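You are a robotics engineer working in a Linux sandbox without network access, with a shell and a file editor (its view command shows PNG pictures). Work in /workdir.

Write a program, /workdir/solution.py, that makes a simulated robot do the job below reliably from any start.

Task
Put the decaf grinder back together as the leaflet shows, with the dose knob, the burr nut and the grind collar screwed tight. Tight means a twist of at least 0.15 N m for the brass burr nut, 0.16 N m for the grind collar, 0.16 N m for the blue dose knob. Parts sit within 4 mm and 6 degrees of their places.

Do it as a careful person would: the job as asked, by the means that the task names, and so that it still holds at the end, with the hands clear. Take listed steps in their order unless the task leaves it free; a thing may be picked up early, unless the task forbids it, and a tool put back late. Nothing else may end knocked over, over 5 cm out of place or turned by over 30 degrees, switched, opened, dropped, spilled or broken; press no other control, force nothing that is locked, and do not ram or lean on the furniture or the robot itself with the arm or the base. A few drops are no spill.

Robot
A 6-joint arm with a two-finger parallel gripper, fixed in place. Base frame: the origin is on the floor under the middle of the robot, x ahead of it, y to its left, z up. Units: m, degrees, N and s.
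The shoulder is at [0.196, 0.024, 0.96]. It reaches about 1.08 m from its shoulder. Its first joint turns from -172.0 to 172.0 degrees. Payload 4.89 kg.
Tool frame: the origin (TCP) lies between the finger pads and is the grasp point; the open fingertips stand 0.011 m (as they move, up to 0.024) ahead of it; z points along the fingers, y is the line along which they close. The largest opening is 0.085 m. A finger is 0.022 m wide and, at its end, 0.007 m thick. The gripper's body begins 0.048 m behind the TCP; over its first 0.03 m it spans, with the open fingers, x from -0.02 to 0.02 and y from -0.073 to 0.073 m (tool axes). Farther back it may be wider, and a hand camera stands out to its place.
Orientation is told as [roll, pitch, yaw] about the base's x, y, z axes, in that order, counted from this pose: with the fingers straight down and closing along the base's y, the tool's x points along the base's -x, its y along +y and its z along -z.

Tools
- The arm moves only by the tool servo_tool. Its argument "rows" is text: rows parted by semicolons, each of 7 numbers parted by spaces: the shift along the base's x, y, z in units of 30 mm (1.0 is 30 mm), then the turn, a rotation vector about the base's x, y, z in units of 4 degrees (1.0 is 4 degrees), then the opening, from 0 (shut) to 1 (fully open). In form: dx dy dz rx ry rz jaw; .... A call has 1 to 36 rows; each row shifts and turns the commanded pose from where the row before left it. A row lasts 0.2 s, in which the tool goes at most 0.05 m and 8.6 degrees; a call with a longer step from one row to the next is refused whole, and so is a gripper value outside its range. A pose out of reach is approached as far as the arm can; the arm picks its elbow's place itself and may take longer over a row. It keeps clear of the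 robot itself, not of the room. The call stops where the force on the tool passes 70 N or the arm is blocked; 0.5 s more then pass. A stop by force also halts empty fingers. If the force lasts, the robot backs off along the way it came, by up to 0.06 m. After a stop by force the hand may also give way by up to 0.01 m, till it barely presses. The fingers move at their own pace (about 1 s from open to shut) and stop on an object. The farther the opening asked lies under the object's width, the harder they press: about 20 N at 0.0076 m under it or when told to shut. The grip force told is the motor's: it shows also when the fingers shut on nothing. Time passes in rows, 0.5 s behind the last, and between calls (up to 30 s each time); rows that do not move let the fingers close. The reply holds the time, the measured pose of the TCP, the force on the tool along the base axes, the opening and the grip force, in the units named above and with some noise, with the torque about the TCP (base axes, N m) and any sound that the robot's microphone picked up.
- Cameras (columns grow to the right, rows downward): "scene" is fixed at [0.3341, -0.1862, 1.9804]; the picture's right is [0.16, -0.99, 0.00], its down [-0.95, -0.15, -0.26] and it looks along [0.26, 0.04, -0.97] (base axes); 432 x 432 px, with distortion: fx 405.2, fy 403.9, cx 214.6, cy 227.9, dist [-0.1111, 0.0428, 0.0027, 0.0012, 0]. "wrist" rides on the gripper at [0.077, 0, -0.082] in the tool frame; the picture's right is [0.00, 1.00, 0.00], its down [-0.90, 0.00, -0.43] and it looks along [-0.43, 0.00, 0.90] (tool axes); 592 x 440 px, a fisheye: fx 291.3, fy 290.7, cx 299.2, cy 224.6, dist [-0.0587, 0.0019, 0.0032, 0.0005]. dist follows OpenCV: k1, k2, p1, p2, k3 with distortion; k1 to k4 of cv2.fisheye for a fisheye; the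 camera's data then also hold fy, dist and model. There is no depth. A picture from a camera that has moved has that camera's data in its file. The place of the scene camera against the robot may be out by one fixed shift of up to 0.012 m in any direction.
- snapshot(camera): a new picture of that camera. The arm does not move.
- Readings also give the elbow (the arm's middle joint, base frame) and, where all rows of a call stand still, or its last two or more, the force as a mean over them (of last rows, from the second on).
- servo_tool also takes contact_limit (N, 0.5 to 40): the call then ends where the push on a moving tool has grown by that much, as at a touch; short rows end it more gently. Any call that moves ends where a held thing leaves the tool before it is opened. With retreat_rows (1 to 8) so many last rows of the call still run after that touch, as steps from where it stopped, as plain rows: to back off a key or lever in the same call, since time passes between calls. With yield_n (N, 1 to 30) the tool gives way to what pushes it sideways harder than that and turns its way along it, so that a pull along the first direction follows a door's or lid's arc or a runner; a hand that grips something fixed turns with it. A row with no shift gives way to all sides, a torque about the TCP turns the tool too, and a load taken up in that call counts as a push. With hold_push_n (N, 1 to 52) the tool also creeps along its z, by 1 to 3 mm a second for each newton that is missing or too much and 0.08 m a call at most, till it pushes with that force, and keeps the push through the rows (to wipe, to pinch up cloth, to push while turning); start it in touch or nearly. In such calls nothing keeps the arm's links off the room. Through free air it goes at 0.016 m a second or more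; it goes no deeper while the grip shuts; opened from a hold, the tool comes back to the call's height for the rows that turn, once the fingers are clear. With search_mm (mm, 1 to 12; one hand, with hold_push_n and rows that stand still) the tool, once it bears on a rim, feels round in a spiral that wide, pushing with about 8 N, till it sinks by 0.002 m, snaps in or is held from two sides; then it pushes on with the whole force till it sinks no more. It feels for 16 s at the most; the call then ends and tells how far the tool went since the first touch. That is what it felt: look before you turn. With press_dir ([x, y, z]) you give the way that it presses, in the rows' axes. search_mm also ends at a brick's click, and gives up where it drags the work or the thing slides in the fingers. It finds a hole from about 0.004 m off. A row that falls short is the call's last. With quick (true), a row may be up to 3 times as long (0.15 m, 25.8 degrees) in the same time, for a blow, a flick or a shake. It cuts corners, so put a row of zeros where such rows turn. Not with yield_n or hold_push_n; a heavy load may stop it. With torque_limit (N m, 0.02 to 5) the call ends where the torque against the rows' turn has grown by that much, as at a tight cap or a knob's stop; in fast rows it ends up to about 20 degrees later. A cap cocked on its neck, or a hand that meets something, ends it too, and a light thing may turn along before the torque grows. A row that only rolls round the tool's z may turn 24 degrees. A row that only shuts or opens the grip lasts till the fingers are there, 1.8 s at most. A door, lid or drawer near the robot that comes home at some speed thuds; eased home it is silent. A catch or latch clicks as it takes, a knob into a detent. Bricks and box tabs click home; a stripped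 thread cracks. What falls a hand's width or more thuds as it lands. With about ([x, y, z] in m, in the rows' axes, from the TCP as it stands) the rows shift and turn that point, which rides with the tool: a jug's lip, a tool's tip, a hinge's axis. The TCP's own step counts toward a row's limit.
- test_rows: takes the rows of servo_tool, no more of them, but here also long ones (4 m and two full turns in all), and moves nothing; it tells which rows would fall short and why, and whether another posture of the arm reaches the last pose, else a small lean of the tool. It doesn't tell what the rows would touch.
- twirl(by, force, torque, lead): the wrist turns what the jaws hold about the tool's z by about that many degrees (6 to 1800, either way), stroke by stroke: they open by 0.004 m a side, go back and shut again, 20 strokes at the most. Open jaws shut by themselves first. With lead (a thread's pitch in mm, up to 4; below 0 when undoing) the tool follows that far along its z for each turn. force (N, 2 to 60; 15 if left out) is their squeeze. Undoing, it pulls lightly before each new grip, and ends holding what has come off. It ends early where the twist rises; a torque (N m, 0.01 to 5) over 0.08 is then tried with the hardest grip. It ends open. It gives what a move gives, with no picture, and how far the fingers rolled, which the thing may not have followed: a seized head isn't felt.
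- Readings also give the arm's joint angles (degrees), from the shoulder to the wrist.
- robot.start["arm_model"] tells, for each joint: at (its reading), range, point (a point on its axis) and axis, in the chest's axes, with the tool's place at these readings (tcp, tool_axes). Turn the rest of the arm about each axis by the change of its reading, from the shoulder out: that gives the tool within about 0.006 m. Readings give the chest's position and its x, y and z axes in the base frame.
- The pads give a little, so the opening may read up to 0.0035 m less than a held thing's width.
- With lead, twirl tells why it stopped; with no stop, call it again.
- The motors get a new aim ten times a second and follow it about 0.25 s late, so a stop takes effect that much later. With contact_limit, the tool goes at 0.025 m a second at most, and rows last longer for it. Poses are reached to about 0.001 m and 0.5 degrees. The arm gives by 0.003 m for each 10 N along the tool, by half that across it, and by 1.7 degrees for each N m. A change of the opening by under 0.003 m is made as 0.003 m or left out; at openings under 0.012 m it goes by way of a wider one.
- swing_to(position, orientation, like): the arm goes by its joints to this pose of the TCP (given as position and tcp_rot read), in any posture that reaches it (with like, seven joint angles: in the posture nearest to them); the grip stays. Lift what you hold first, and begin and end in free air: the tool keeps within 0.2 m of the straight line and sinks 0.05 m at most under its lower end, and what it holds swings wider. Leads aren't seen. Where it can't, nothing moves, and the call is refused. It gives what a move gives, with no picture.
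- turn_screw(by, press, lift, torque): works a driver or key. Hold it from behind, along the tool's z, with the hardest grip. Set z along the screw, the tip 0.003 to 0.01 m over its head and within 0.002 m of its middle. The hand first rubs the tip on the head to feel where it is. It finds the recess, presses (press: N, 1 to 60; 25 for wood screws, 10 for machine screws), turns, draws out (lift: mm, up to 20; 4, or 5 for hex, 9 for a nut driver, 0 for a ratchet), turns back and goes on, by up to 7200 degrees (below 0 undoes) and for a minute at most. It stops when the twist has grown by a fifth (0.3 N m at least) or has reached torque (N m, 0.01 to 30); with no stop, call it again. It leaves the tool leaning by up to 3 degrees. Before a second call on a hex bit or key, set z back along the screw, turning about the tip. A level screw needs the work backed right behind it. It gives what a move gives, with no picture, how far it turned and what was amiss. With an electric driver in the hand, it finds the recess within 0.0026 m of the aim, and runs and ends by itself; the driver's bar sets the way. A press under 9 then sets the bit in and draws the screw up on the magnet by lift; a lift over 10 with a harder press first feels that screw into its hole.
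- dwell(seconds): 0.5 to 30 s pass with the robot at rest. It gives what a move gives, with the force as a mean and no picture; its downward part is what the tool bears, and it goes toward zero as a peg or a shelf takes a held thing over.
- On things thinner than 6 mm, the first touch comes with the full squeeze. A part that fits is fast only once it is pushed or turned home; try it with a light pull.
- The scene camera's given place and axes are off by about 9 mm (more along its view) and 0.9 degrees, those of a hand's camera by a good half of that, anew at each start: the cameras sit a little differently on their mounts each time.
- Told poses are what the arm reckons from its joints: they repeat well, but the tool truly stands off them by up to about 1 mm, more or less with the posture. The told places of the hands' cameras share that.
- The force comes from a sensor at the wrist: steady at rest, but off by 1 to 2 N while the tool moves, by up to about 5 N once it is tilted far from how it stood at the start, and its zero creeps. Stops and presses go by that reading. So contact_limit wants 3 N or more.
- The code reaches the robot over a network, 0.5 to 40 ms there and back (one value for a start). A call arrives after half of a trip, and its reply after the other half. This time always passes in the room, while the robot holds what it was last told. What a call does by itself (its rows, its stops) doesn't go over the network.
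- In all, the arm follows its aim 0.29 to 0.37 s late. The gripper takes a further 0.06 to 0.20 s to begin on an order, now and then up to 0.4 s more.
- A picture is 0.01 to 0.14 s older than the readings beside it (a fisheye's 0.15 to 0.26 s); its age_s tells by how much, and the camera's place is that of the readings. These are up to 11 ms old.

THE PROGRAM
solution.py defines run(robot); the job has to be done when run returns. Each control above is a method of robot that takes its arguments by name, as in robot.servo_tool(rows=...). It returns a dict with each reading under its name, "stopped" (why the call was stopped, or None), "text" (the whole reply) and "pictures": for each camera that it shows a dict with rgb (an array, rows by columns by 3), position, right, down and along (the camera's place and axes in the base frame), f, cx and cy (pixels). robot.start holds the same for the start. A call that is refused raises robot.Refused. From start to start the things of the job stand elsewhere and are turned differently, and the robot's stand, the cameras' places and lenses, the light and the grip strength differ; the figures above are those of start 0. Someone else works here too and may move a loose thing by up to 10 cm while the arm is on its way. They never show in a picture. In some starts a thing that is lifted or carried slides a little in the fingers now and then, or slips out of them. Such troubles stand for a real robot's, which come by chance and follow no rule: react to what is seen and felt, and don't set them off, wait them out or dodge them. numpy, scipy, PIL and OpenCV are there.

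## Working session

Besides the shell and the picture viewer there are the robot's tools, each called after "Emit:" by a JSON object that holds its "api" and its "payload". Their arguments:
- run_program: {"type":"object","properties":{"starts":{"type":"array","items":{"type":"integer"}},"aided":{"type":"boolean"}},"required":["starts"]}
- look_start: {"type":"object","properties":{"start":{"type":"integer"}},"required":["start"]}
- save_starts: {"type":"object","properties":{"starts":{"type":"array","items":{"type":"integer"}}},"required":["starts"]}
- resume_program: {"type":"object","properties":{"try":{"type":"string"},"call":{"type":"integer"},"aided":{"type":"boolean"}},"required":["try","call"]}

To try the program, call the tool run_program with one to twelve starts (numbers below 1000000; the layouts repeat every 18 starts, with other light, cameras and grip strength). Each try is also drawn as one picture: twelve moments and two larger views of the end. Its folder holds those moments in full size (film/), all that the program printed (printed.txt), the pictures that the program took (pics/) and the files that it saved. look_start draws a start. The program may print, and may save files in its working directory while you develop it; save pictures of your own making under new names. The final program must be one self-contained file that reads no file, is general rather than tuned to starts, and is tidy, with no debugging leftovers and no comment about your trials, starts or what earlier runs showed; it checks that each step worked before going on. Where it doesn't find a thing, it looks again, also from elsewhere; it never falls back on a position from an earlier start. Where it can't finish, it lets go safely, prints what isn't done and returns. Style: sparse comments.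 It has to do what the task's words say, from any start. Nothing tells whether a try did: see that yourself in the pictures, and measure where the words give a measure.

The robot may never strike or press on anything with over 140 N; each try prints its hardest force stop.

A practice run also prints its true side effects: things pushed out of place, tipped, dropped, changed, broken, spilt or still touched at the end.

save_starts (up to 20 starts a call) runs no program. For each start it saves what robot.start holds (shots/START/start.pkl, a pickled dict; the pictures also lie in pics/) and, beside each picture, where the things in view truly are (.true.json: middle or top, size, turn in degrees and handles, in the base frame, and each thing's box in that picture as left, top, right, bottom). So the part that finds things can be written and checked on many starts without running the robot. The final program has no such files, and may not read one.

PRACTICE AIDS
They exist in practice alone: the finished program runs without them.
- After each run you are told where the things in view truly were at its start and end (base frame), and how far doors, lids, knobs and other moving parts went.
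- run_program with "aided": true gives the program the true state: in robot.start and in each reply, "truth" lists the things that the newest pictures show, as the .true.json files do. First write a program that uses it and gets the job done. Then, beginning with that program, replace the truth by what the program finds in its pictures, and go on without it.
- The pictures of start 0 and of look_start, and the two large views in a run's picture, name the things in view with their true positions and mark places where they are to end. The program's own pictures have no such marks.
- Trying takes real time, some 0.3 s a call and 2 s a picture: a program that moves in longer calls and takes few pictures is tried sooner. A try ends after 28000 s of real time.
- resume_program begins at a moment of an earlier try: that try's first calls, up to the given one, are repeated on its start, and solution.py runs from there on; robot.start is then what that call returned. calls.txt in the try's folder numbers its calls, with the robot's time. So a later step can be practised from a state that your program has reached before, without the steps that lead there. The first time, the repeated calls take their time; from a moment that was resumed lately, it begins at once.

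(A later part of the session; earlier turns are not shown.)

View /workdir/tmp/a.png

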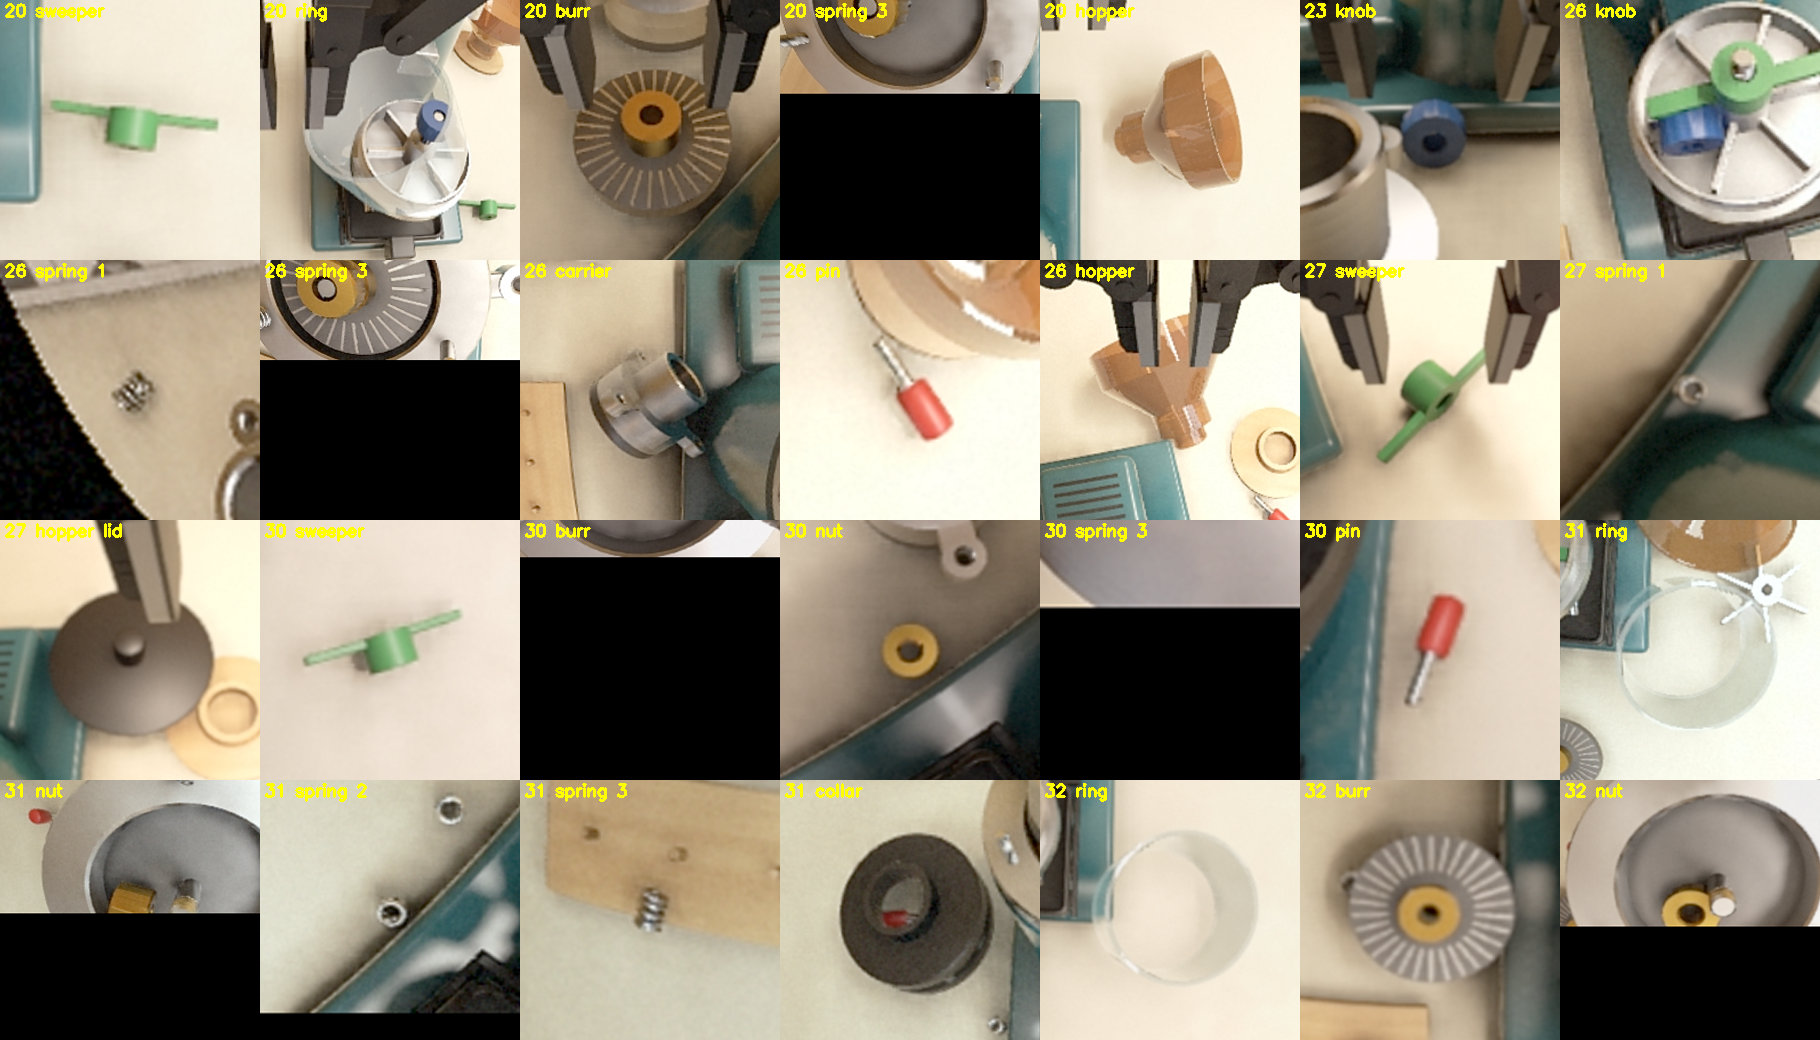

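```bash
cd /workdir && ls && wc -l src/*.py
```

```text
build.py
dev
lib0.py
main_leaf.py
main_m.py
main_survey.py
main_t.py
pics
runs
shots
sol.py
solution.py
src
start0
tmp
  104 src/10_base.py
  184 src/20_shapes.py
   38 src/25_parts.py
  189 src/30_view.py
   49 src/40_grinder.py
  141 src/45_find.py
  142 src/47_scene.py
   72 src/50_arm.py
   76 src/55_hand.py
  248 src/60_plan.py
  207 src/70_work.py
  195 src/80_job.py
   12 src/90_run.py
 1657 total
```

```bash
cd /workdir && cat src/10_base.py src/20_shapes.py src/25_parts.py
```

```text
"""Assembles the decaf grinder as its leaflet shows, guided by the hand camera and by touch."""
import collections
import contextlib
import functools
import itertools
import math

import cv2
import numpy as np
from scipy import ndimage, sparse
from scipy.sparse.csgraph import dijkstra
from scipy.spatial.transform import Rotation

MM = 0.001
UP = np.array([0.0, 0.0, 1.0])
FINGERS_DOWN = np.diag([-1.0, 1.0, -1.0])
LENS = np.array([0.077, 0.0, -0.082])
FULL_GAP = 0.085


class Trouble(Exception):
    """A step went wrong in a way that a new attempt may mend."""


class GiveUp(Exception):
    """The job cannot be carried on."""


def vec(x, y, z=0.0):
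    return np.array([x, y, z], float)


def norm(v):
    return float(np.linalg.norm(v))


def unit(v):
    return np.asarray(v, float) / max(norm(v), 1e-12)


def wrap(angle, period=360.0):
    return (angle + period / 2) % period - period / 2


def heading(v):
    return math.degrees(math.atan2(v[1], v[0]))


def toward(yaw):
    return vec(math.cos(math.radians(yaw)), math.sin(math.radians(yaw)))


def spin(axis, degrees):
    return cv2.Rodrigues(np.asarray(axis, float) * math.radians(degrees))[0]


def angle_between(a, b):
    return math.degrees(math.acos(np.clip(unit(a) @ unit(b), -1, 1)))


def tool_axes(yaw, lean=0.0):
    """Fingers down, the camera looking toward yaw; lean tips the fingers that way too."""
    return spin(UP, yaw) @ spin((0, 1, 0), -lean) @ FINGERS_DOWN


def thinned(items, count):
    return items[np.linspace(0, len(items) - 1, min(count, len(items))).astype(int)]


def tip_reach(gap):
    """How far the fingertips stand ahead of the TCP."""
    return float(np.interp(gap / MM, (0, 12, 25, 42, 59, 72, 85), (24.2, 24.4, 24.1, 22.3, 19.2, 15.7, 11.1))) * MM


class Pose:
    def __init__(self, p=(0, 0, 0), R=np.eye(3)):
        self.p, self.R = np.array(p, float), R

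    def __call__(self, points):
        return np.asarray(points, float) @ self.R.T + self.p

    def __mul__(self, other):
        return Pose(self(other.p), self.R @ other.R)

    def inv(self):
        return Pose(-self.p @ self.R, self.R.T)

    def moved(self, shift):
        return Pose(self.p + shift, self.R)

    def turned(self, R, about):
        return Pose(R @ (self.p - about) + about, R @ self.R)

    @property
    def yaw(self):
        return heading(self.R[:, 0])

    @property
    def axis(self):
        return self.R[:, 2]

    @property
    def tilt(self):
        return angle_between(self.axis, UP)
class Solid:
    def hull(self):
        return np.vstack([points for points, _ in self.edges(UP, 2 * MM)])


class Round(Solid):
    """A cylinder or cone about a vertical axis, with an optional bore; given in mm."""

    def __init__(self, z0, z1, r, top=None, bore=0.0, wall=None, at=(0, 0), tone=None):
        self.z0, self.z1, self.tone = z0 * MM, z1 * MM, tone
        self.at = vec(*at) * MM
        self.outer = np.array([r, r if top is None else top]) * MM
        self.inner = np.full(2, bore * MM) if wall is None else self.outer - wall * MM

    def distance(self, P):
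        r, z = np.hypot(P[..., 0] - self.at[0], P[..., 1] - self.at[1]), P[..., 2]
        t = np.clip((z - self.z0) / (self.z1 - self.z0), 0, 1)
        side = r - self.outer[0] - t * (self.outer[1] - self.outer[0])
        if self.inner.any():
            side = np.maximum(side, self.inner[0] + t * (self.inner[1] - self.inner[0]) - r)
        return signed_length(side, np.maximum(self.z0 - z, z - self.z1))

    def ring(self, r, z, step):
        a = np.linspace(0, 2 * np.pi, int(np.clip(2 * np.pi * r / step, 12, 72)), endpoint=False)
        out = np.c_[np.cos(a), np.sin(a), 0 * a]
        return self.at + z * UP + r * out, np.cross(UP, out)

    def edges(self, eye, step):
        found = [self.ring(r, z, step) for radii in (self.outer, self.inner)
                 for r, z in zip(radii, (self.z0, self.z1)) if r > 0]
        d = eye - self.at
        r_eye = self.outer[0] + (d[2] - self.z0) / (self.z1 - self.z0) * (self.outer[1] - self.outer[0])
        cosine = r_eye / max(math.hypot(d[0], d[1]), 1e-9)
        if abs(cosine) < 1:
            for side in (-1, 1):
                out = toward(heading(d) + side * math.degrees(math.acos(cosine)))
                found.append(segment(self.at + out * self.outer[0] + self.z0 * UP,
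                                     self.at + out * self.outer[1] + self.z1 * UP, step))
        return found

    def skin(self, step):
        n = max(1, int((self.z1 - self.z0) / step))
        rings = [(self.outer[0] + t * (self.outer[1] - self.outer[0]), self.z0 + t * (self.z1 - self.z0))
                 for t in (np.arange(n) + 0.5) / n]
        for k, z in enumerate((self.z0, self.z1)):
            n = max(1, int((self.outer[k] - self.inner[k]) / step))
            rings += [(self.inner[k] + t * (self.outer[k] - self.inner[k]), z) for t in (np.arange(n) + 0.5) / n]
        return np.vstack([self.ring(r, z, step)[0] for r, z in rings])


class Block(Solid):
    """A box, turned by yaw about the vertical axis; given in mm."""

    def __init__(self, xs, ys, zs, yaw=0.0, tone=None):
        self.span = np.sort(np.array([xs, ys, zs], float), axis=1) * MM
        self.R, self.tone = spin(UP, yaw), tone

    def distance(self, P):
        Q = abs(P @ self.R - self.span.mean(1)) - np.ptp(self.span, axis=1) / 2
        return signed_length(signed_length(Q[..., 0], Q[..., 1]), Q[..., 2])

    def edges(self, eye, step):
        found = []
        for k in range(3):
            for i, j in ((0, 0), (0, 1), (1, 0), (1, 1)):
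                ends = np.zeros((2, 3))
                ends[:, k] = self.span[k]
                ends[:, k - 1], ends[:, k - 2] = self.span[k - 1, i], self.span[k - 2, j]
                found.append(segment(*ends @ self.R.T, step))
        return found

    def skin(self, step):
        counts = np.maximum(1, np.ptp(self.span, axis=1) // step).astype(int)
        inner = [lo + (np.arange(n) + 0.5) / n * (hi - lo) for (lo, hi), n in zip(self.span, counts)]
        faces = [np.stack(np.meshgrid(*inner[:k], self.span[k], *inner[k + 1:]), -1).reshape(-1, 3) for k in range(3)]
        return np.vstack(faces) @ self.R.T


def signed_length(a, b):
    return np.where((a > 0) & (b > 0), np.sqrt(a * a + b * b), np.maximum(a, b))


def segment(a, b, step):
    n = max(1, int(norm(b - a) / step))
    return a + ((np.arange(n) + 0.5) / n)[:, None] * (b - a), np.tile(unit(b - a), (n, 1))


class Shape:
    """A union of rounds and blocks."""

    def __init__(self, *solids, step=2.5, clear=False):
        self.solids, self.step, self.clear = solids, step * MM, clear
        skins = [s.skin(self.step) for s in solids]
        self.skin = np.vstack(skins)
        self.tones = np.concatenate([[s.tone or ''] * len(k) for s, k in zip(solids, skins)])
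        self.corners = np.vstack([p for s in solids for p, _ in s.edges(UP, self.step)])
        self.middle = (self.corners.min(0) + self.corners.max(0)) / 2
        self.radius = np.linalg.norm(self.corners - self.middle, axis=1).max()
        self.height = self.corners[:, 2].max()
        self.seen = {}

    def distance(self, P):
        return functools.reduce(np.minimum, (s.distance(P) for s in self.solids))

    def hides(self, P, eye, margin=-0.1 * MM):
        if self.clear:
            return np.zeros(len(P), bool)
        rays = eye - P
        rays /= np.linalg.norm(rays, axis=1, keepdims=True)
        steps = np.geomspace(0.8 * MM, 2 * self.radius, 36)
        return (self.distance(np.float32(P[:, None] + steps[:, None] * rays[:, None])) < margin).any(1)

    def outline(self, eye):
        """Points and directions of the edges that show from eye."""
        P, T = map(np.vstack, zip(*[e for s in self.solids for e in s.edges(eye, self.step)]))
        shown = ~self.hides(P, eye)
        return P[shown], T[shown]

    def from_above(self, up):
        """Some of the level edges, and some points of each tone, that show from the direction up."""
        key = tuple(np.round(up, 3))
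        if key not in self.seen:
            P, T = self.outline(3 * up)
            level = thinned(np.flatnonzero(abs(T @ up) < 0.7), 80)
            shown = ~self.hides(self.skin, 3 * up)
            self.seen[key] = P[level], T[level], {tone: thinned(self.skin[shown & (self.tones == tone)], 24)
                                                  for tone in sorted(set(self.tones) - {''})}
        return self.seen[key]


@functools.cache
def finger_shape(gap_mm):
    """The gripper's fingers and links in the tool frame."""
    half, tip = gap_mm / 2, tip_reach(gap_mm * MM) / MM
    solids = [Block((-20, 20), (-40, 40), (-100, -62))]
    for s in (-1, 1):
        solids += [Block((-11, 11), (s * half, s * (half + 7)), (tip - 38, tip - 0.7)),
                   Block((-7.5, 7.5), (s * (half + 7), s * (half + 12)), (tip - 43, tip - 9)),
                   Block((-13, 13), (s * half, s * (half + 31)), (tip - 60, tip - 43)),
                   Block((-19, 19), (s * min(half, 12 + 0.3 * half), s * min(half + 44, 73)), (-85, tip - 60))]
    return Shape(*solids, step=5)


@functools.cache
def hand_balls(gap_mm):
    """Centres and radii of balls that cover the hand with its camera, in the tool frame."""
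    fingers = finger_shape(gap_mm)
    points = np.vstack([fingers.corners, fingers.skin[fingers.skin[:, 2] > -20 * MM]])
    balls = np.array([(85, 0, -93, 25), (60, 0, -105, 25), (-50, 0, -95, 27), (0, 0, -100, 42), (0, 0, -130, 45)]) * MM
    return np.vstack([points, balls[:, :3]]), np.r_[np.zeros(len(points)), balls[:, 3]]


def pad_edges(gap):
    """The edges of the finger pads that the camera sees against the background, in the tool frame."""
    half, tip = gap / MM / 2, tip_reach(gap) / MM
    ends = [((-11, half + 0.3, tip - 34), (-11, half + 0.3, tip - 5)), ((-7, half, tip), (7, half, tip)),
            ((10, half + 1, tip - 1.8), (10, half + 6, tip - 1.8)), ((11, half + 6.8, tip - 34), (11, half + 6.8, tip - 3))]
    lines = [segment(vec(*a) * (MM, s * MM, MM), vec(*b) * (MM, s * MM, MM), 1.5 * MM) for a, b in ends for s in (-1, 1)]
    return tuple(map(np.vstack, zip(*lines)))


# The grinder's frame lies on the table under the tower; x points from the doser to the tower.
DOSER = vec(-120, 0) * MM
BOSS = vec(0, -69) * MM
POSTS = [toward(a) * 44 * MM for a in (0, 120, 240)]
GRINDER = Shape(
    Block((-170, 143.5), (-74, 74), (6, 15)),
    Block((55, 128), (-40, 40), (15, 45)),
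    Block((-80, -50), (-22, 22), (72, 92)),
    Block((-69.5, -52), (-13.5, 13.5), (128, 150.5)),
    Block((-168, -66), (-50, -46), (15, 19)),
    Block((-168, -66), (46, 50), (15, 19)),
    *[Block((-150, -45), (s * 27, s * 33), (53.5, 59)) for s in (-1, 1)],
    Round(15, 168, 56),
    Round(168, 171, 53.4),
    Round(171, 187.5, 53.4, bore=35.1),
    Round(171, 207, 3.5),
    Round(146, 172, 9, bore=3.6, at=(0, -69)),
    Round(84.5, 95, 47, at=(-120, 0)),
    Round(95, 108.3, 42.2, bore=40.2, at=(-120, 0)),
    Round(95, 147, 3.7, at=(-120, 0)),
    *[Round(187.5, 210.5, 2, at=p[:2] / MM) for p in POSTS], step=4)
LEAFLET_ROOM = Shape(*[Block((135 + 0.33 * z, 350), (60, 640), (z, z + 46)) for z in range(0, 275, 46)], step=60)
def lid_shape(r, tone):
    return Shape(Round(0, 5.3, r - 6), Round(5.3, 8, r, tone=tone), Round(8, 10.5, r, top=10.2, tone=tone),
                 Round(10.5, 28.3, 10.2, tone='dark'), step=2)


SHAPES = {
    'grinder': GRINDER,
    'leaflet': LEAFLET_ROOM,
    'pan': Shape(Block((-47.5, 47.5), (-44.5, 44.5), (3, 14.5), tone='dark'), Block((-43, 43), (-40, 40), (0, 3)),
                 Block((-66, -47.5), (-10.5, 10.5), (3, 26), tone='dark')),
    'star': Shape(Round(0, 26, 10.9, bore=4), *[Block((9, 38), (-1.3, 1.3), (0, 12), a) for a in range(0, 360, 60)],
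                  step=1.5),
    'sweeper': Shape(Round(0, 15.4, 10.9, bore=4.1, tone='green'),
                     *[Block((9, 36.2), (-4.3, 4.3), (0, 2.6), a, tone='green') for a in (0, 180)], step=1.5),
    'knob': Shape(Round(0, 12.5, 11.9, bore=4, tone='blue'), step=1),
    'ring': Shape(Round(0, 62, 46.8, bore=44.2), clear=True),
    'doser lid': lid_shape(49, None),
    'burr': Shape(Round(0, 11.6, 31.8), Round(11.6, 25.5, 10.9, bore=4, tone='brass'), step=1.5),
    'nut': Shape(Round(0, 12.5, 9.8, bore=4, tone='brass'), step=1),
    'spring': Shape(Round(0, 16, 5.2, tone='coil'), step=1),
    'carrier': Shape(Round(0, 25, 31.3, bore=14.8), Round(25, 53.7, 20.3, bore=14.8),
                     *[Round(20, 25, 7.7, bore=3.4, at=p[:2] / MM) for p in POSTS],
                     *[Block((30, 39), (-5.4, 5.4), (20, 25), heading(p)) for p in POSTS], step=1.5),
    'collar': Shape(Round(0, 38, 58.7, bore=21.2, tone='dark'), Round(38, 57.8, 26.9, bore=21.2, tone='dark')),
    'pin': Shape(Round(0, 22.5, 2.9), Round(22.5, 44.5, 6.6, tone='red'), step=1),
    'hopper': Shape(Round(0, 12.5, 12.8, bore=10, tone='amber'), Round(12.5, 33.5, 22.4, bore=10, tone='amber'),
                    Round(33.5, 70.3, 22.4, top=54.7, wall=2.8, tone='amber'),
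                    Round(70.3, 99.8, 54.7, wall=2.8, tone='amber')),
    'guard': Shape(Round(0, 18.8, 19.3, tone='dark'), Round(18.8, 29, 19.3, top=5.6, tone='dark'),
                   Round(29, 59.8, 5.6, tone='dark'), step=1.5),
    'hopper lid': lid_shape(56.7, 'dark'),
    'board': Shape(Block((-85, 85), (-30, 30), (0, 8), tone='wood'), Round(8, 22, 10, at=(60, 0), tone='wood'),
                   *[Round(8, 16, 1.7, at=(x, 0)) for x in (-60, -20, 20)], step=3),
    'stand': Shape(Round(0, 5, 45, tone='wood'), Round(5, 13, 19, bore=14, tone='wood'), step=3),
}

# The turn, in degrees, after which a thing looks the same again; the other things are round.
PERIODS = {'pan': 360, 'star': 60, 'sweeper': 180, 'carrier': 120, 'board': 360}
```

```bash
cd /workdir && cat src/30_view.py src/40_grinder.py src/45_find.py
```

```text
def told_camera(picture):
    u, _, vt = np.linalg.svd(np.array([picture[k] for k in ('right', 'down', 'along')], float).T)
    return Pose(picture['position'], u @ vt)


class View:
    """A picture of the hand's fisheye camera.

    Its masks mark the pixels within the lens's rim (frame), those clear of the hand as well (free),
    and those that no known thing covers either (open).
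    """

    def __init__(self, picture, tool, gap, mount):
        self.rgb, self.tool, self.gap = picture['rgb'], tool, gap
        self.told = told_camera(picture)
        self.camera = self.told * mount
        self.focal = np.array([picture['f'], picture.get('fy', picture['f'])])
        self.centre = np.array([picture['cx'], picture['cy']])
        self.dist = picture['dist']
        self.soft = cv2.GaussianBlur(np.sqrt(self.rgb.astype(np.float32) / 255), (0, 0), 0.8)
        self.white = np.percentile(self.soft, 85, axis=(0, 1)).astype(np.float32)
        self.cache = {}
        rows, cols = self.rgb.shape[:2]
        v, u = np.mgrid[:rows, :cols]
        self.frame = np.uint8((np.hypot(u - self.centre[0], v - self.centre[1]) < cols / 2 - 12) & (v > 2) & (v < rows - 3))
        hand = self.paint(finger_shape(round(gap / MM)).solids, tool)
        self.free = self.open = self.frame * (1 - cv2.dilate(hand, np.ones((5, 5), np.uint8)))

    def lens(self, Q):
        x, y, z = Q[..., 0], Q[..., 1], Q[..., 2]
        r = np.hypot(x, y) + 1e-12
        t = np.minimum(np.arctan2(r, z), 1.7)
        k, s = self.dist, t * t
        g = t * (1 + s * (k[0] + s * (k[1] + s * (k[2] + s * k[3])))) / r
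        return np.stack([x * g, y * g], -1) * self.focal + self.centre

    def project(self, P):
        return self.lens((P - self.camera.p) @ self.camera.R)

    def shows(self, P):
        return sample(self.open, self.project(P), cv2.INTER_NEAREST) > 0

    def rays(self, uv):
        q = (np.asarray(uv, float) - self.centre) / self.focal
        d = np.linalg.norm(q, axis=-1, keepdims=True) + 1e-12
        k, t = self.dist, d
        for _ in range(8):
            s = t * t
            t = d / (1 + s * (k[0] + s * (k[1] + s * (k[2] + s * k[3]))))
        return np.concatenate([q * np.sin(t) / d, np.cos(t)], -1) @ self.camera.R.T

    def at_height(self, uv, z):
        d = self.rays(uv)
        return self.camera.p + d * ((z - self.camera.p[2]) / np.minimum(d[..., 2:], -1e-3))

    def paint(self, solids, pose, mask=None):
        """The pixels that some solids cover."""
        mask = np.zeros(self.rgb.shape[:2], np.uint8) if mask is None else mask
        for solid in solids:
            uv = self.project(pose(solid.hull))
            cv2.fillConvexPoly(mask, cv2.convexHull(np.round(uv * 8).astype(np.int32)), 1, shift=3)
        return mask

    def find_white(self, table):
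        """Takes the colour of the table top, given as points on it, for white."""
        uv = self.project(table[np.argsort(np.linalg.norm(table - self.camera.p, axis=1))[:len(table) // 3]])
        shown = sample(self.free, uv, cv2.INTER_NEAREST) > 0
        if shown.sum() > 20:
            self.white = np.percentile(sample(self.soft, uv[shown]), 75, axis=0).astype(np.float32)

    def tone(self, name):
        """How much each pixel looks like the named material, from 0 to 1."""
        if name not in self.cache:
            c = np.maximum(self.soft / self.white, 0.02)
            bright, red, blue = c.max(2), np.log(c[..., 0] / c[..., 1]), np.log(c[..., 2] / c[..., 1])
            self.cache[name] = {
                'dark': lambda: ramp(bright, 0.8, 0.6),
                'red': lambda: ramp(red + blue, 0.05, 0.17) * ramp(red, 0.08, 0.18),
                'blue': lambda: ramp(blue - red, 0.1, 0.25) * ramp(blue, 0.03, 0.12),
                'green': lambda: ramp(red, -0.03, -0.1) * ramp(blue, -0.02, -0.09),
                'brass': lambda: ramp(blue, -0.08, -0.2) * ramp(red, -0.08, -0.02) * ramp(bright, 0.4, 0.55),
                'amber': lambda: ramp(red - blue, 0.08, 0.2) * ramp(bright, 0.4, 0.55),
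                'wood': lambda: ramp(red - blue, 0.04, 0.1) * ramp(bright, 0.55, 0.7),
                'coil': lambda: ramp(busyness(c), 0.004, 0.024),
            }[name]()
        return self.cache[name]

    @property
    def grain(self):
        if 'grain' not in self.cache:
            self.cache['grain'] = np.dstack(edge_directions(self.soft))
        return self.cache['grain']

    def trace(self, uv, across, reach):
        """How far along `across` the strongest edge lies from each point, and its strength."""
        s = np.arange(-reach - 0.75, reach + 0.76, 0.25)
        line = uv[:, None] + s[:, None] * across[:, None]
        along = across[:, None, ::-1] * (1, -1)
        profile = sum(sample(self.soft, line + k * along, cv2.INTER_CUBIC) for k in (-1, 0, 1)) / 3
        slope = np.linalg.norm(profile[:, 4:] - profile[:, :-4], axis=2)
        peak = slope[:, 1:-1] * ((slope[:, 1:-1] >= slope[:, 2:]) & (slope[:, 1:-1] >= slope[:, :-2]))
        s = s[3:-3]
        best = (peak * (1 - 0.5 * (s / (reach + 0.5)) ** 2)).argmax(1)
        return s[best], peak[np.arange(len(uv)), best]


def ramp(value, zero, one):
    return np.clip((value - zero) / (one - zero), 0, 1)


def gradient_products(image):
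    gx, gy = (cv2.Sobel(image, cv2.CV_32F, k, 1 - k, scale=1 / 8) for k in (1, 0))
    return [cv2.transform(a * b, np.full((1, 3), 1 / 3)) for a, b in ((gx, gx), (gy, gy), (gx, gy))]


def edge_directions(image, faint=0.008):
    """Cosine and sine of twice the gradient's angle, fading where the image is flat."""
    xx, yy, xy = gradient_products(image)
    energy = xx + yy + faint ** 2
    return (xx - yy) / energy, 2 * xy / energy


def busyness(image):
    """Large where the image changes in all directions at once, as on a coil; small along plain edges."""
    xx, yy, xy = (cv2.GaussianBlur(k, (0, 0), 1.5) for k in gradient_products(image))
    return np.sqrt(np.maximum(xx + yy - np.hypot(xx - yy, 2 * xy), 0) / 2)


def doubled(n):
    return np.stack([n[:, 0] ** 2 - n[:, 1] ** 2, 2 * n[:, 0] * n[:, 1]], 1)


def sample(image, uv, how=cv2.INTER_LINEAR):
    shape = uv.shape[:-1]
    flat = uv.reshape(-1, 2).astype(np.float32)
    padded = np.zeros((len(flat) // 1024 + 1, 1024, 2), np.float32)
    padded.reshape(-1, 2)[:len(flat)] = flat
    out = cv2.remap(image, padded, None, how)
    return out.reshape((-1,) + image.shape[2:])[:len(flat)].reshape(shape + image.shape[2:])


def across_edges(project, P, T):
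    uv = project(P)
    t = project(P + T * 1e-4) - uv
    t /= np.linalg.norm(t, axis=-1, keepdims=True) + 1e-12
    return uv, t[..., ::-1] * (1, -1)


def fit_edges(targets, x, spread, reaches):
    """Moves model edges onto picture edges.

    Each target is (view, place, outline): place(x) is the model's pose in the camera's frame, and
    outline(eye) gives its edges. spread is how far each unknown may be expected from its first value.
    Returns the unknowns and the share of edge points that were matched.
    """
    x0, spread = np.array(x, float), np.array(spread, float)
    x, share = x0.copy(), 0.0
    for reach in reaches:
        matches, total = [], 0
        for view, place, outline, masked in targets:
            pose = place(x)
            P, T = outline(pose.inv().p)
            uv, across = across_edges(lambda Q: view.lens(pose(Q)), P, T)
            if masked is not None:
                shown = sample(masked, uv, cv2.INTER_NEAREST) > 0
                P, uv, across = P[shown], uv[shown], across[shown]
            if len(P):
                shift, strength = view.trace(uv, across, reach)
                good = strength > 0.012
                total += len(P)
                matches.append((view, place, P[good], (uv + shift[:, None] * across)[good], across[good],
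                                np.minimum(strength[good] / 0.04, 1)))
        if sum(len(m[2]) for m in matches) < 8:
            return x, 0.0

        def misses(y):
            return np.concatenate([((v.lens(place(y)(P)) - hit) * across).sum(1)
                                   for v, place, P, hit, across, _ in matches])

        trust = np.concatenate([m[5] for m in matches])
        r = misses(x)
        J = np.stack([(misses(x + d * 0.01) - r) / 0.01 for d in np.diag(spread)], 1)
        step = np.zeros(len(x))
        for width in np.geomspace(reach / 2, max(reach / 5, 0.4), 5):
            w = trust / (1 + ((r + J @ step) / width) ** 2)
            step = -np.linalg.solve(J.T @ (J * w[:, None]) + np.eye(len(x)), J.T @ (w * r) + (x - x0) / spread)
        x = x + step * spread
        share = float((abs(r + J @ step) < 0.8).sum() / total)
    return x, share
def find_grinder(view, table):
    """The rough pose of the teal base plate, from its outline on the table; None if it is not seen."""
    cell = 5 * MM
    x, y = np.meshgrid(np.arange(0.1, 1.3, cell), np.arange(-1.0, 1.0, cell))
    uv = view.project(np.stack([x, y, 0 * x + table + 15 * MM], -1))
    rgb = sample(view.soft, uv) ** 2
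    seen = sample(view.free, uv, cv2.INTER_NEAREST) > 0
    white = np.percentile(rgb[seen], 85, axis=0)
    r, g, b = np.moveaxis(rgb / white, -1, 0)
    teal = (seen & (g > 1.15 * r + 0.01) & (b > 1.3 * r + 0.01) & (b > g) & (r < 0.5)).astype(np.float32)
    teal = np.maximum(teal, np.float32(0.6) * (seen & (r < 0.3) & (g > 0.95 * r)))
    light = (seen & (np.minimum(r, g) > 0.45)).astype(np.float32)
    u, v = np.meshgrid(*[np.arange(-44, 45) * cell] * 2)
    best = (0.0, None, None)
    for yaw in range(-90, 90, 3):
        c, s, _ = toward(yaw)
        out = np.maximum(abs(u * c + v * s) - 155 * MM, abs(v * c - u * s) - 72 * MM)
        rim, around = (out < 0) & (out > -25 * MM), (out > 3 * MM) & (out < 25 * MM)
        score = (cv2.filter2D(teal - 0.5 * light, -1, rim / rim.sum())
                 + cv2.filter2D(0.5 * light - teal, -1, around / around.sum()))
        k = np.unravel_index(score.argmax(), score.shape)
        if score[k] > best[0]:
            best = (score[k], vec(x[k], y[k], table), yaw)
    if best[0] < 0.55:
        return None

    def edge_share(pose):
        target = (view, lambda q: view.camera.inv() * pose.moved(vec(*q)), GRINDER.outline, view.free)
        return fit_edges([target], (0, 0), (5 * MM, 5 * MM), (4, 2, 1.5))[1]

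    return max((Pose(best[1] + toward(yaw) * 15 * MM, spin(UP, yaw)) for yaw in (best[2], best[2] + 180)),
               key=edge_share)


def calibrate(views, grinder):
    """The grinder's pose and the camera's error on its mount, from views of the grinder and the finger pads."""
    def mount(x):
        return Pose(x[4:7], cv2.Rodrigues(x[7:])[0])

    def pose(x):
        return Pose(grinder.p + x[:3], spin(UP, x[3]) @ grinder.R)

    targets = []
    for v in views:
        targets += [(v, lambda q, v=v: (v.told * mount(q)).inv() * pose(q), GRINDER.outline, v.free),
                    (v, lambda q, v=v: (v.told * mount(q)).inv() * v.tool, lambda eye, v=v: pad_edges(v.gap), None)]
    spread = [8 * MM, 8 * MM, 5 * MM, 3] + [6 * MM] * 3 + [0.01] * 3
    x, share = fit_edges(targets, np.zeros(10), spread, (16, 14, 12, 10, 8, 6, 4, 3, 2, 1.5, 1.5))
    return pose(x), mount(x), share
class Sweep:
    """What several views show on level planes over a patch of the table."""
    CELL, LEVEL = 2 * MM, 4 * MM

    def __init__(self, views, frame, xs, ys):
        self.views, self.frame, self.cache = views, frame, {}
        self.x, self.y = (lo + np.arange(math.ceil((hi - lo) / self.CELL / 8) * 8) * self.CELL for lo, hi in (xs, ys))

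    def layer(self, level, tone):
        """One plane's map of a tone, or its two maps of edge directions."""
        if (level, tone) not in self.cache:
            size = (len(self.x), len(self.y))
            x, y = np.meshgrid(self.x.reshape(-1, 4).mean(1), self.y.reshape(-1, 4).mean(1))
            P = self.frame(np.stack([x, y, 0 * x + level * self.LEVEL], -1))
            total = np.zeros((2 if tone else 3,) + size[::-1], np.float32)
            for v in self.views:
                d = v.camera.p - P
                w = ramp(d[..., 2] / np.linalg.norm(d, axis=2), 0.6, 0.95) * (0.3 / np.linalg.norm(d, axis=2)) ** 2
                if w.any():
                    uv = cv2.resize(np.float32(v.project(P)), size)
                    w = cv2.resize(np.float32(w), size) * cv2.remap(v.open, uv, None, cv2.INTER_NEAREST)
                    flat = cv2.remap(v.tone(tone) if tone else v.soft, uv, None, cv2.INTER_LINEAR)
                    for sums, values in zip(total, (1, flat) if tone else (1, *edge_directions(flat))):
                        sums += w * values
            self.cache[level, tone] = [np.pad(k / (total[0] + 0.2), 70) for k in total[1:]]
        return self.cache[level, tone]

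    def gather(self, P, tone, weights):
        total = np.zeros((len(self.y), len(self.x)), np.float32)
        for (i, j, k), w in zip(np.round(P / (self.CELL, self.CELL, self.LEVEL)).astype(int), weights):
            for plane, weight in zip(self.layer(k, tone), w):
                cv2.scaleAdd(plane[70 + j:70 + j + len(self.y), 70 + i:70 + i + len(self.x)], weight, total, total)
        return np.maximum(total / len(P), 0)

    def score(self, shape, pose):
        """How well the shape, posed so, fits at each cell."""
        P, T, skins = shape.from_above(pose.R[2])
        scores = [self.gather(pose(Q), tone, np.ones((len(Q), 1))) for tone, Q in skins.items()]
        if 'coil' not in skins:
            scores.append(self.gather(pose(P), None, -doubled(T @ pose.R.T)))
        return np.prod(scores, axis=0) ** (1 / len(scores))

    def candidates(self, shape, poses, count):
        best, which = np.full((len(self.y), len(self.x)), -1.0), 0
        for k, pose in enumerate(poses):
            score = self.score(shape, pose)
            best, which = np.maximum(best, score), np.where(score > best, k, which)
        rows, cols = np.nonzero(best >= cv2.dilate(best, np.ones((9, 9), np.uint8)))
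        order = np.argsort(-best[rows, cols])[:count]
        return [(best[j, i], self.frame * poses[which[j, i]].moved(vec(self.x[i], self.y[j])))
                for j, i in zip(rows[order], cols[order])]


def best_views(views, P, count=4):
    def worth(v):
        d = v.camera.p - P.mean(0)
        return ramp(v.shows(P).mean(), 0.2, 0.9) * (ramp(unit(d)[2], 0.45, 0.9) + 0.01) / norm(d)

    ranked = sorted(views, key=worth, reverse=True)[:count]
    return [v for v in ranked if worth(v) > 0.05 * worth(ranked[0])]


def likeness(shape, pose, views, trust=0.0):
    """How well the edges and the colours of a shape show at a pose, up to 1; trust is the share that edges alone earn."""
    edges, rims, tones = [], [], []
    for v in views:
        eye = pose.inv()(v.camera.p)
        P, T = shape.outline(eye)
        uv, across = across_edges(lambda Q: v.project(pose(Q)), P, T)
        shown = sample(v.open, uv, cv2.INTER_NEAREST) > 0
        cover = v.paint(shape.solids, pose)
        rim = sample(cover, uv + 2 * across, cv2.INTER_NEAREST) != sample(cover, uv - 2 * across, cv2.INTER_NEAREST)
        strength = (sample(v.grain, uv) * doubled(across)).sum(1)
        edges.append(strength[shown])
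        rims.append(strength[shown & rim])
        for tone in sorted(set(shape.tones) - {''}):
            Q = thinned(shape.skin[shape.tones == tone], 150)
            uv = v.project(pose(Q[~shape.hides(Q, eye)]))
            tones.append(sample(v.tone(tone), uv)[sample(v.open, uv, cv2.INTER_NEAREST) > 0])

    def mean(lists):
        return float(sum(k.sum() for k in lists) / (sum(map(len, lists)) + 8))

    return (mean(edges) + mean(rims)) / 2 * (min(trust + mean(tones) / 0.45, 1) if tones else 1)


def refine(shape, pose, views, reaches=(6, 4, 3, 2, 1.5)):
    def place(x):
        return pose.turned(spin(UP, x[3]), pose(shape.middle)).moved(x[:3])

    targets = [(v, lambda x, v=v: v.camera.inv() * place(x), shape.outline, v.open) for v in views]
    return place(fit_edges(targets, np.zeros(4), (3 * MM, 3 * MM, 0.3 * MM, 4), reaches)[0])


def sag(shape, pose, view, pivot, axis, keyed):
    """The pose of a held thing that may have slid down, tipped about an axis or, if it is keyed, turned."""
    def place(x):
        return pose.turned(spin(axis, x[1]) @ spin(UP, x[2]), pivot).moved(x[0] * UP)

    target = (view, lambda x: view.camera.inv() * place(x), shape.outline, view.open)
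    freedoms = [(0, 0)] + [(3, 0)] * int(shape.radius > 22 * MM) + [(0, 4)] * keyed
    best = (0.3, pose)
    for (tip, turn), z in itertools.product(freedoms, (0, -4, -8)):
        for yaw in {0, -1.5 * turn, 1.5 * turn}:
            x = fit_edges([target], (z * MM, 0, yaw), (4 * MM, tip + 0.001, turn + 0.001), (4, 3, 2, 1.5))[0]
            score = likeness(shape, place(x), [view], 0.6) - 8 * abs(x[0]) - 0.015 * (tip + turn)
            best = max(best, (score, place(x)), key=lambda fit: fit[0])
    return best[1]


def resting(shape, tilt):
    R = spin((0, 1, 0), tilt)
    return Pose(-(R @ shape.middle) * (1, 1, 0) - (shape.corners @ R.T)[:, 2].min() * UP, R) if tilt else Pose()


def match_outline(shape, tone, poses, views, reach=6 * MM):
    """The best of the poses, shifted on the table so that the shape covers the tone; and how well it does."""
    steps = np.arange(-reach, reach, reach / 20)
    shifts = np.stack(np.meshgrid(steps, steps, [0]), -1).reshape(-1, 3)
    best = (-1.0, None)
    for pose in poses:
        scores = []
        for v in views:
            middle = pose(shape.middle)
            half = int(1.6 * shape.radius * v.focal[0] / norm(middle - v.camera.p)) + 2
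            centre, uv = v.project(middle), v.project(middle + shifts)
            fine = np.zeros((8 * half + 4,) * 2, np.uint8)
            for solid in shape.solids:
                if solid.tone == tone:
                    Q = v.project(pose(solid.hull))
                    cv2.fillConvexPoly(fine, cv2.convexHull(np.int32(np.round((Q - centre + half) * 4 + 1.5))), 255)
            cover = cv2.GaussianBlur(np.float32(cv2.resize(fine, None, fx=0.25, fy=0.25, interpolation=cv2.INTER_AREA)),
                                     (0, 0), 1.8)
            slack = int(abs(uv - centre).max()) + 2
            patch = cv2.getRectSubPix(v.tone(tone) * v.open, (2 * (half + slack) + 1,) * 2, tuple(centre))
            scores.append(sample(cv2.matchTemplate(patch, cover, cv2.TM_CCOEFF_NORMED), uv - centre + slack,
                                 cv2.INTER_CUBIC))
        score = np.mean(scores, axis=0)
        if score.max() > best[0]:
            best = (float(score.max()), pose.moved(shifts[score.argmax()]))
    return best
```

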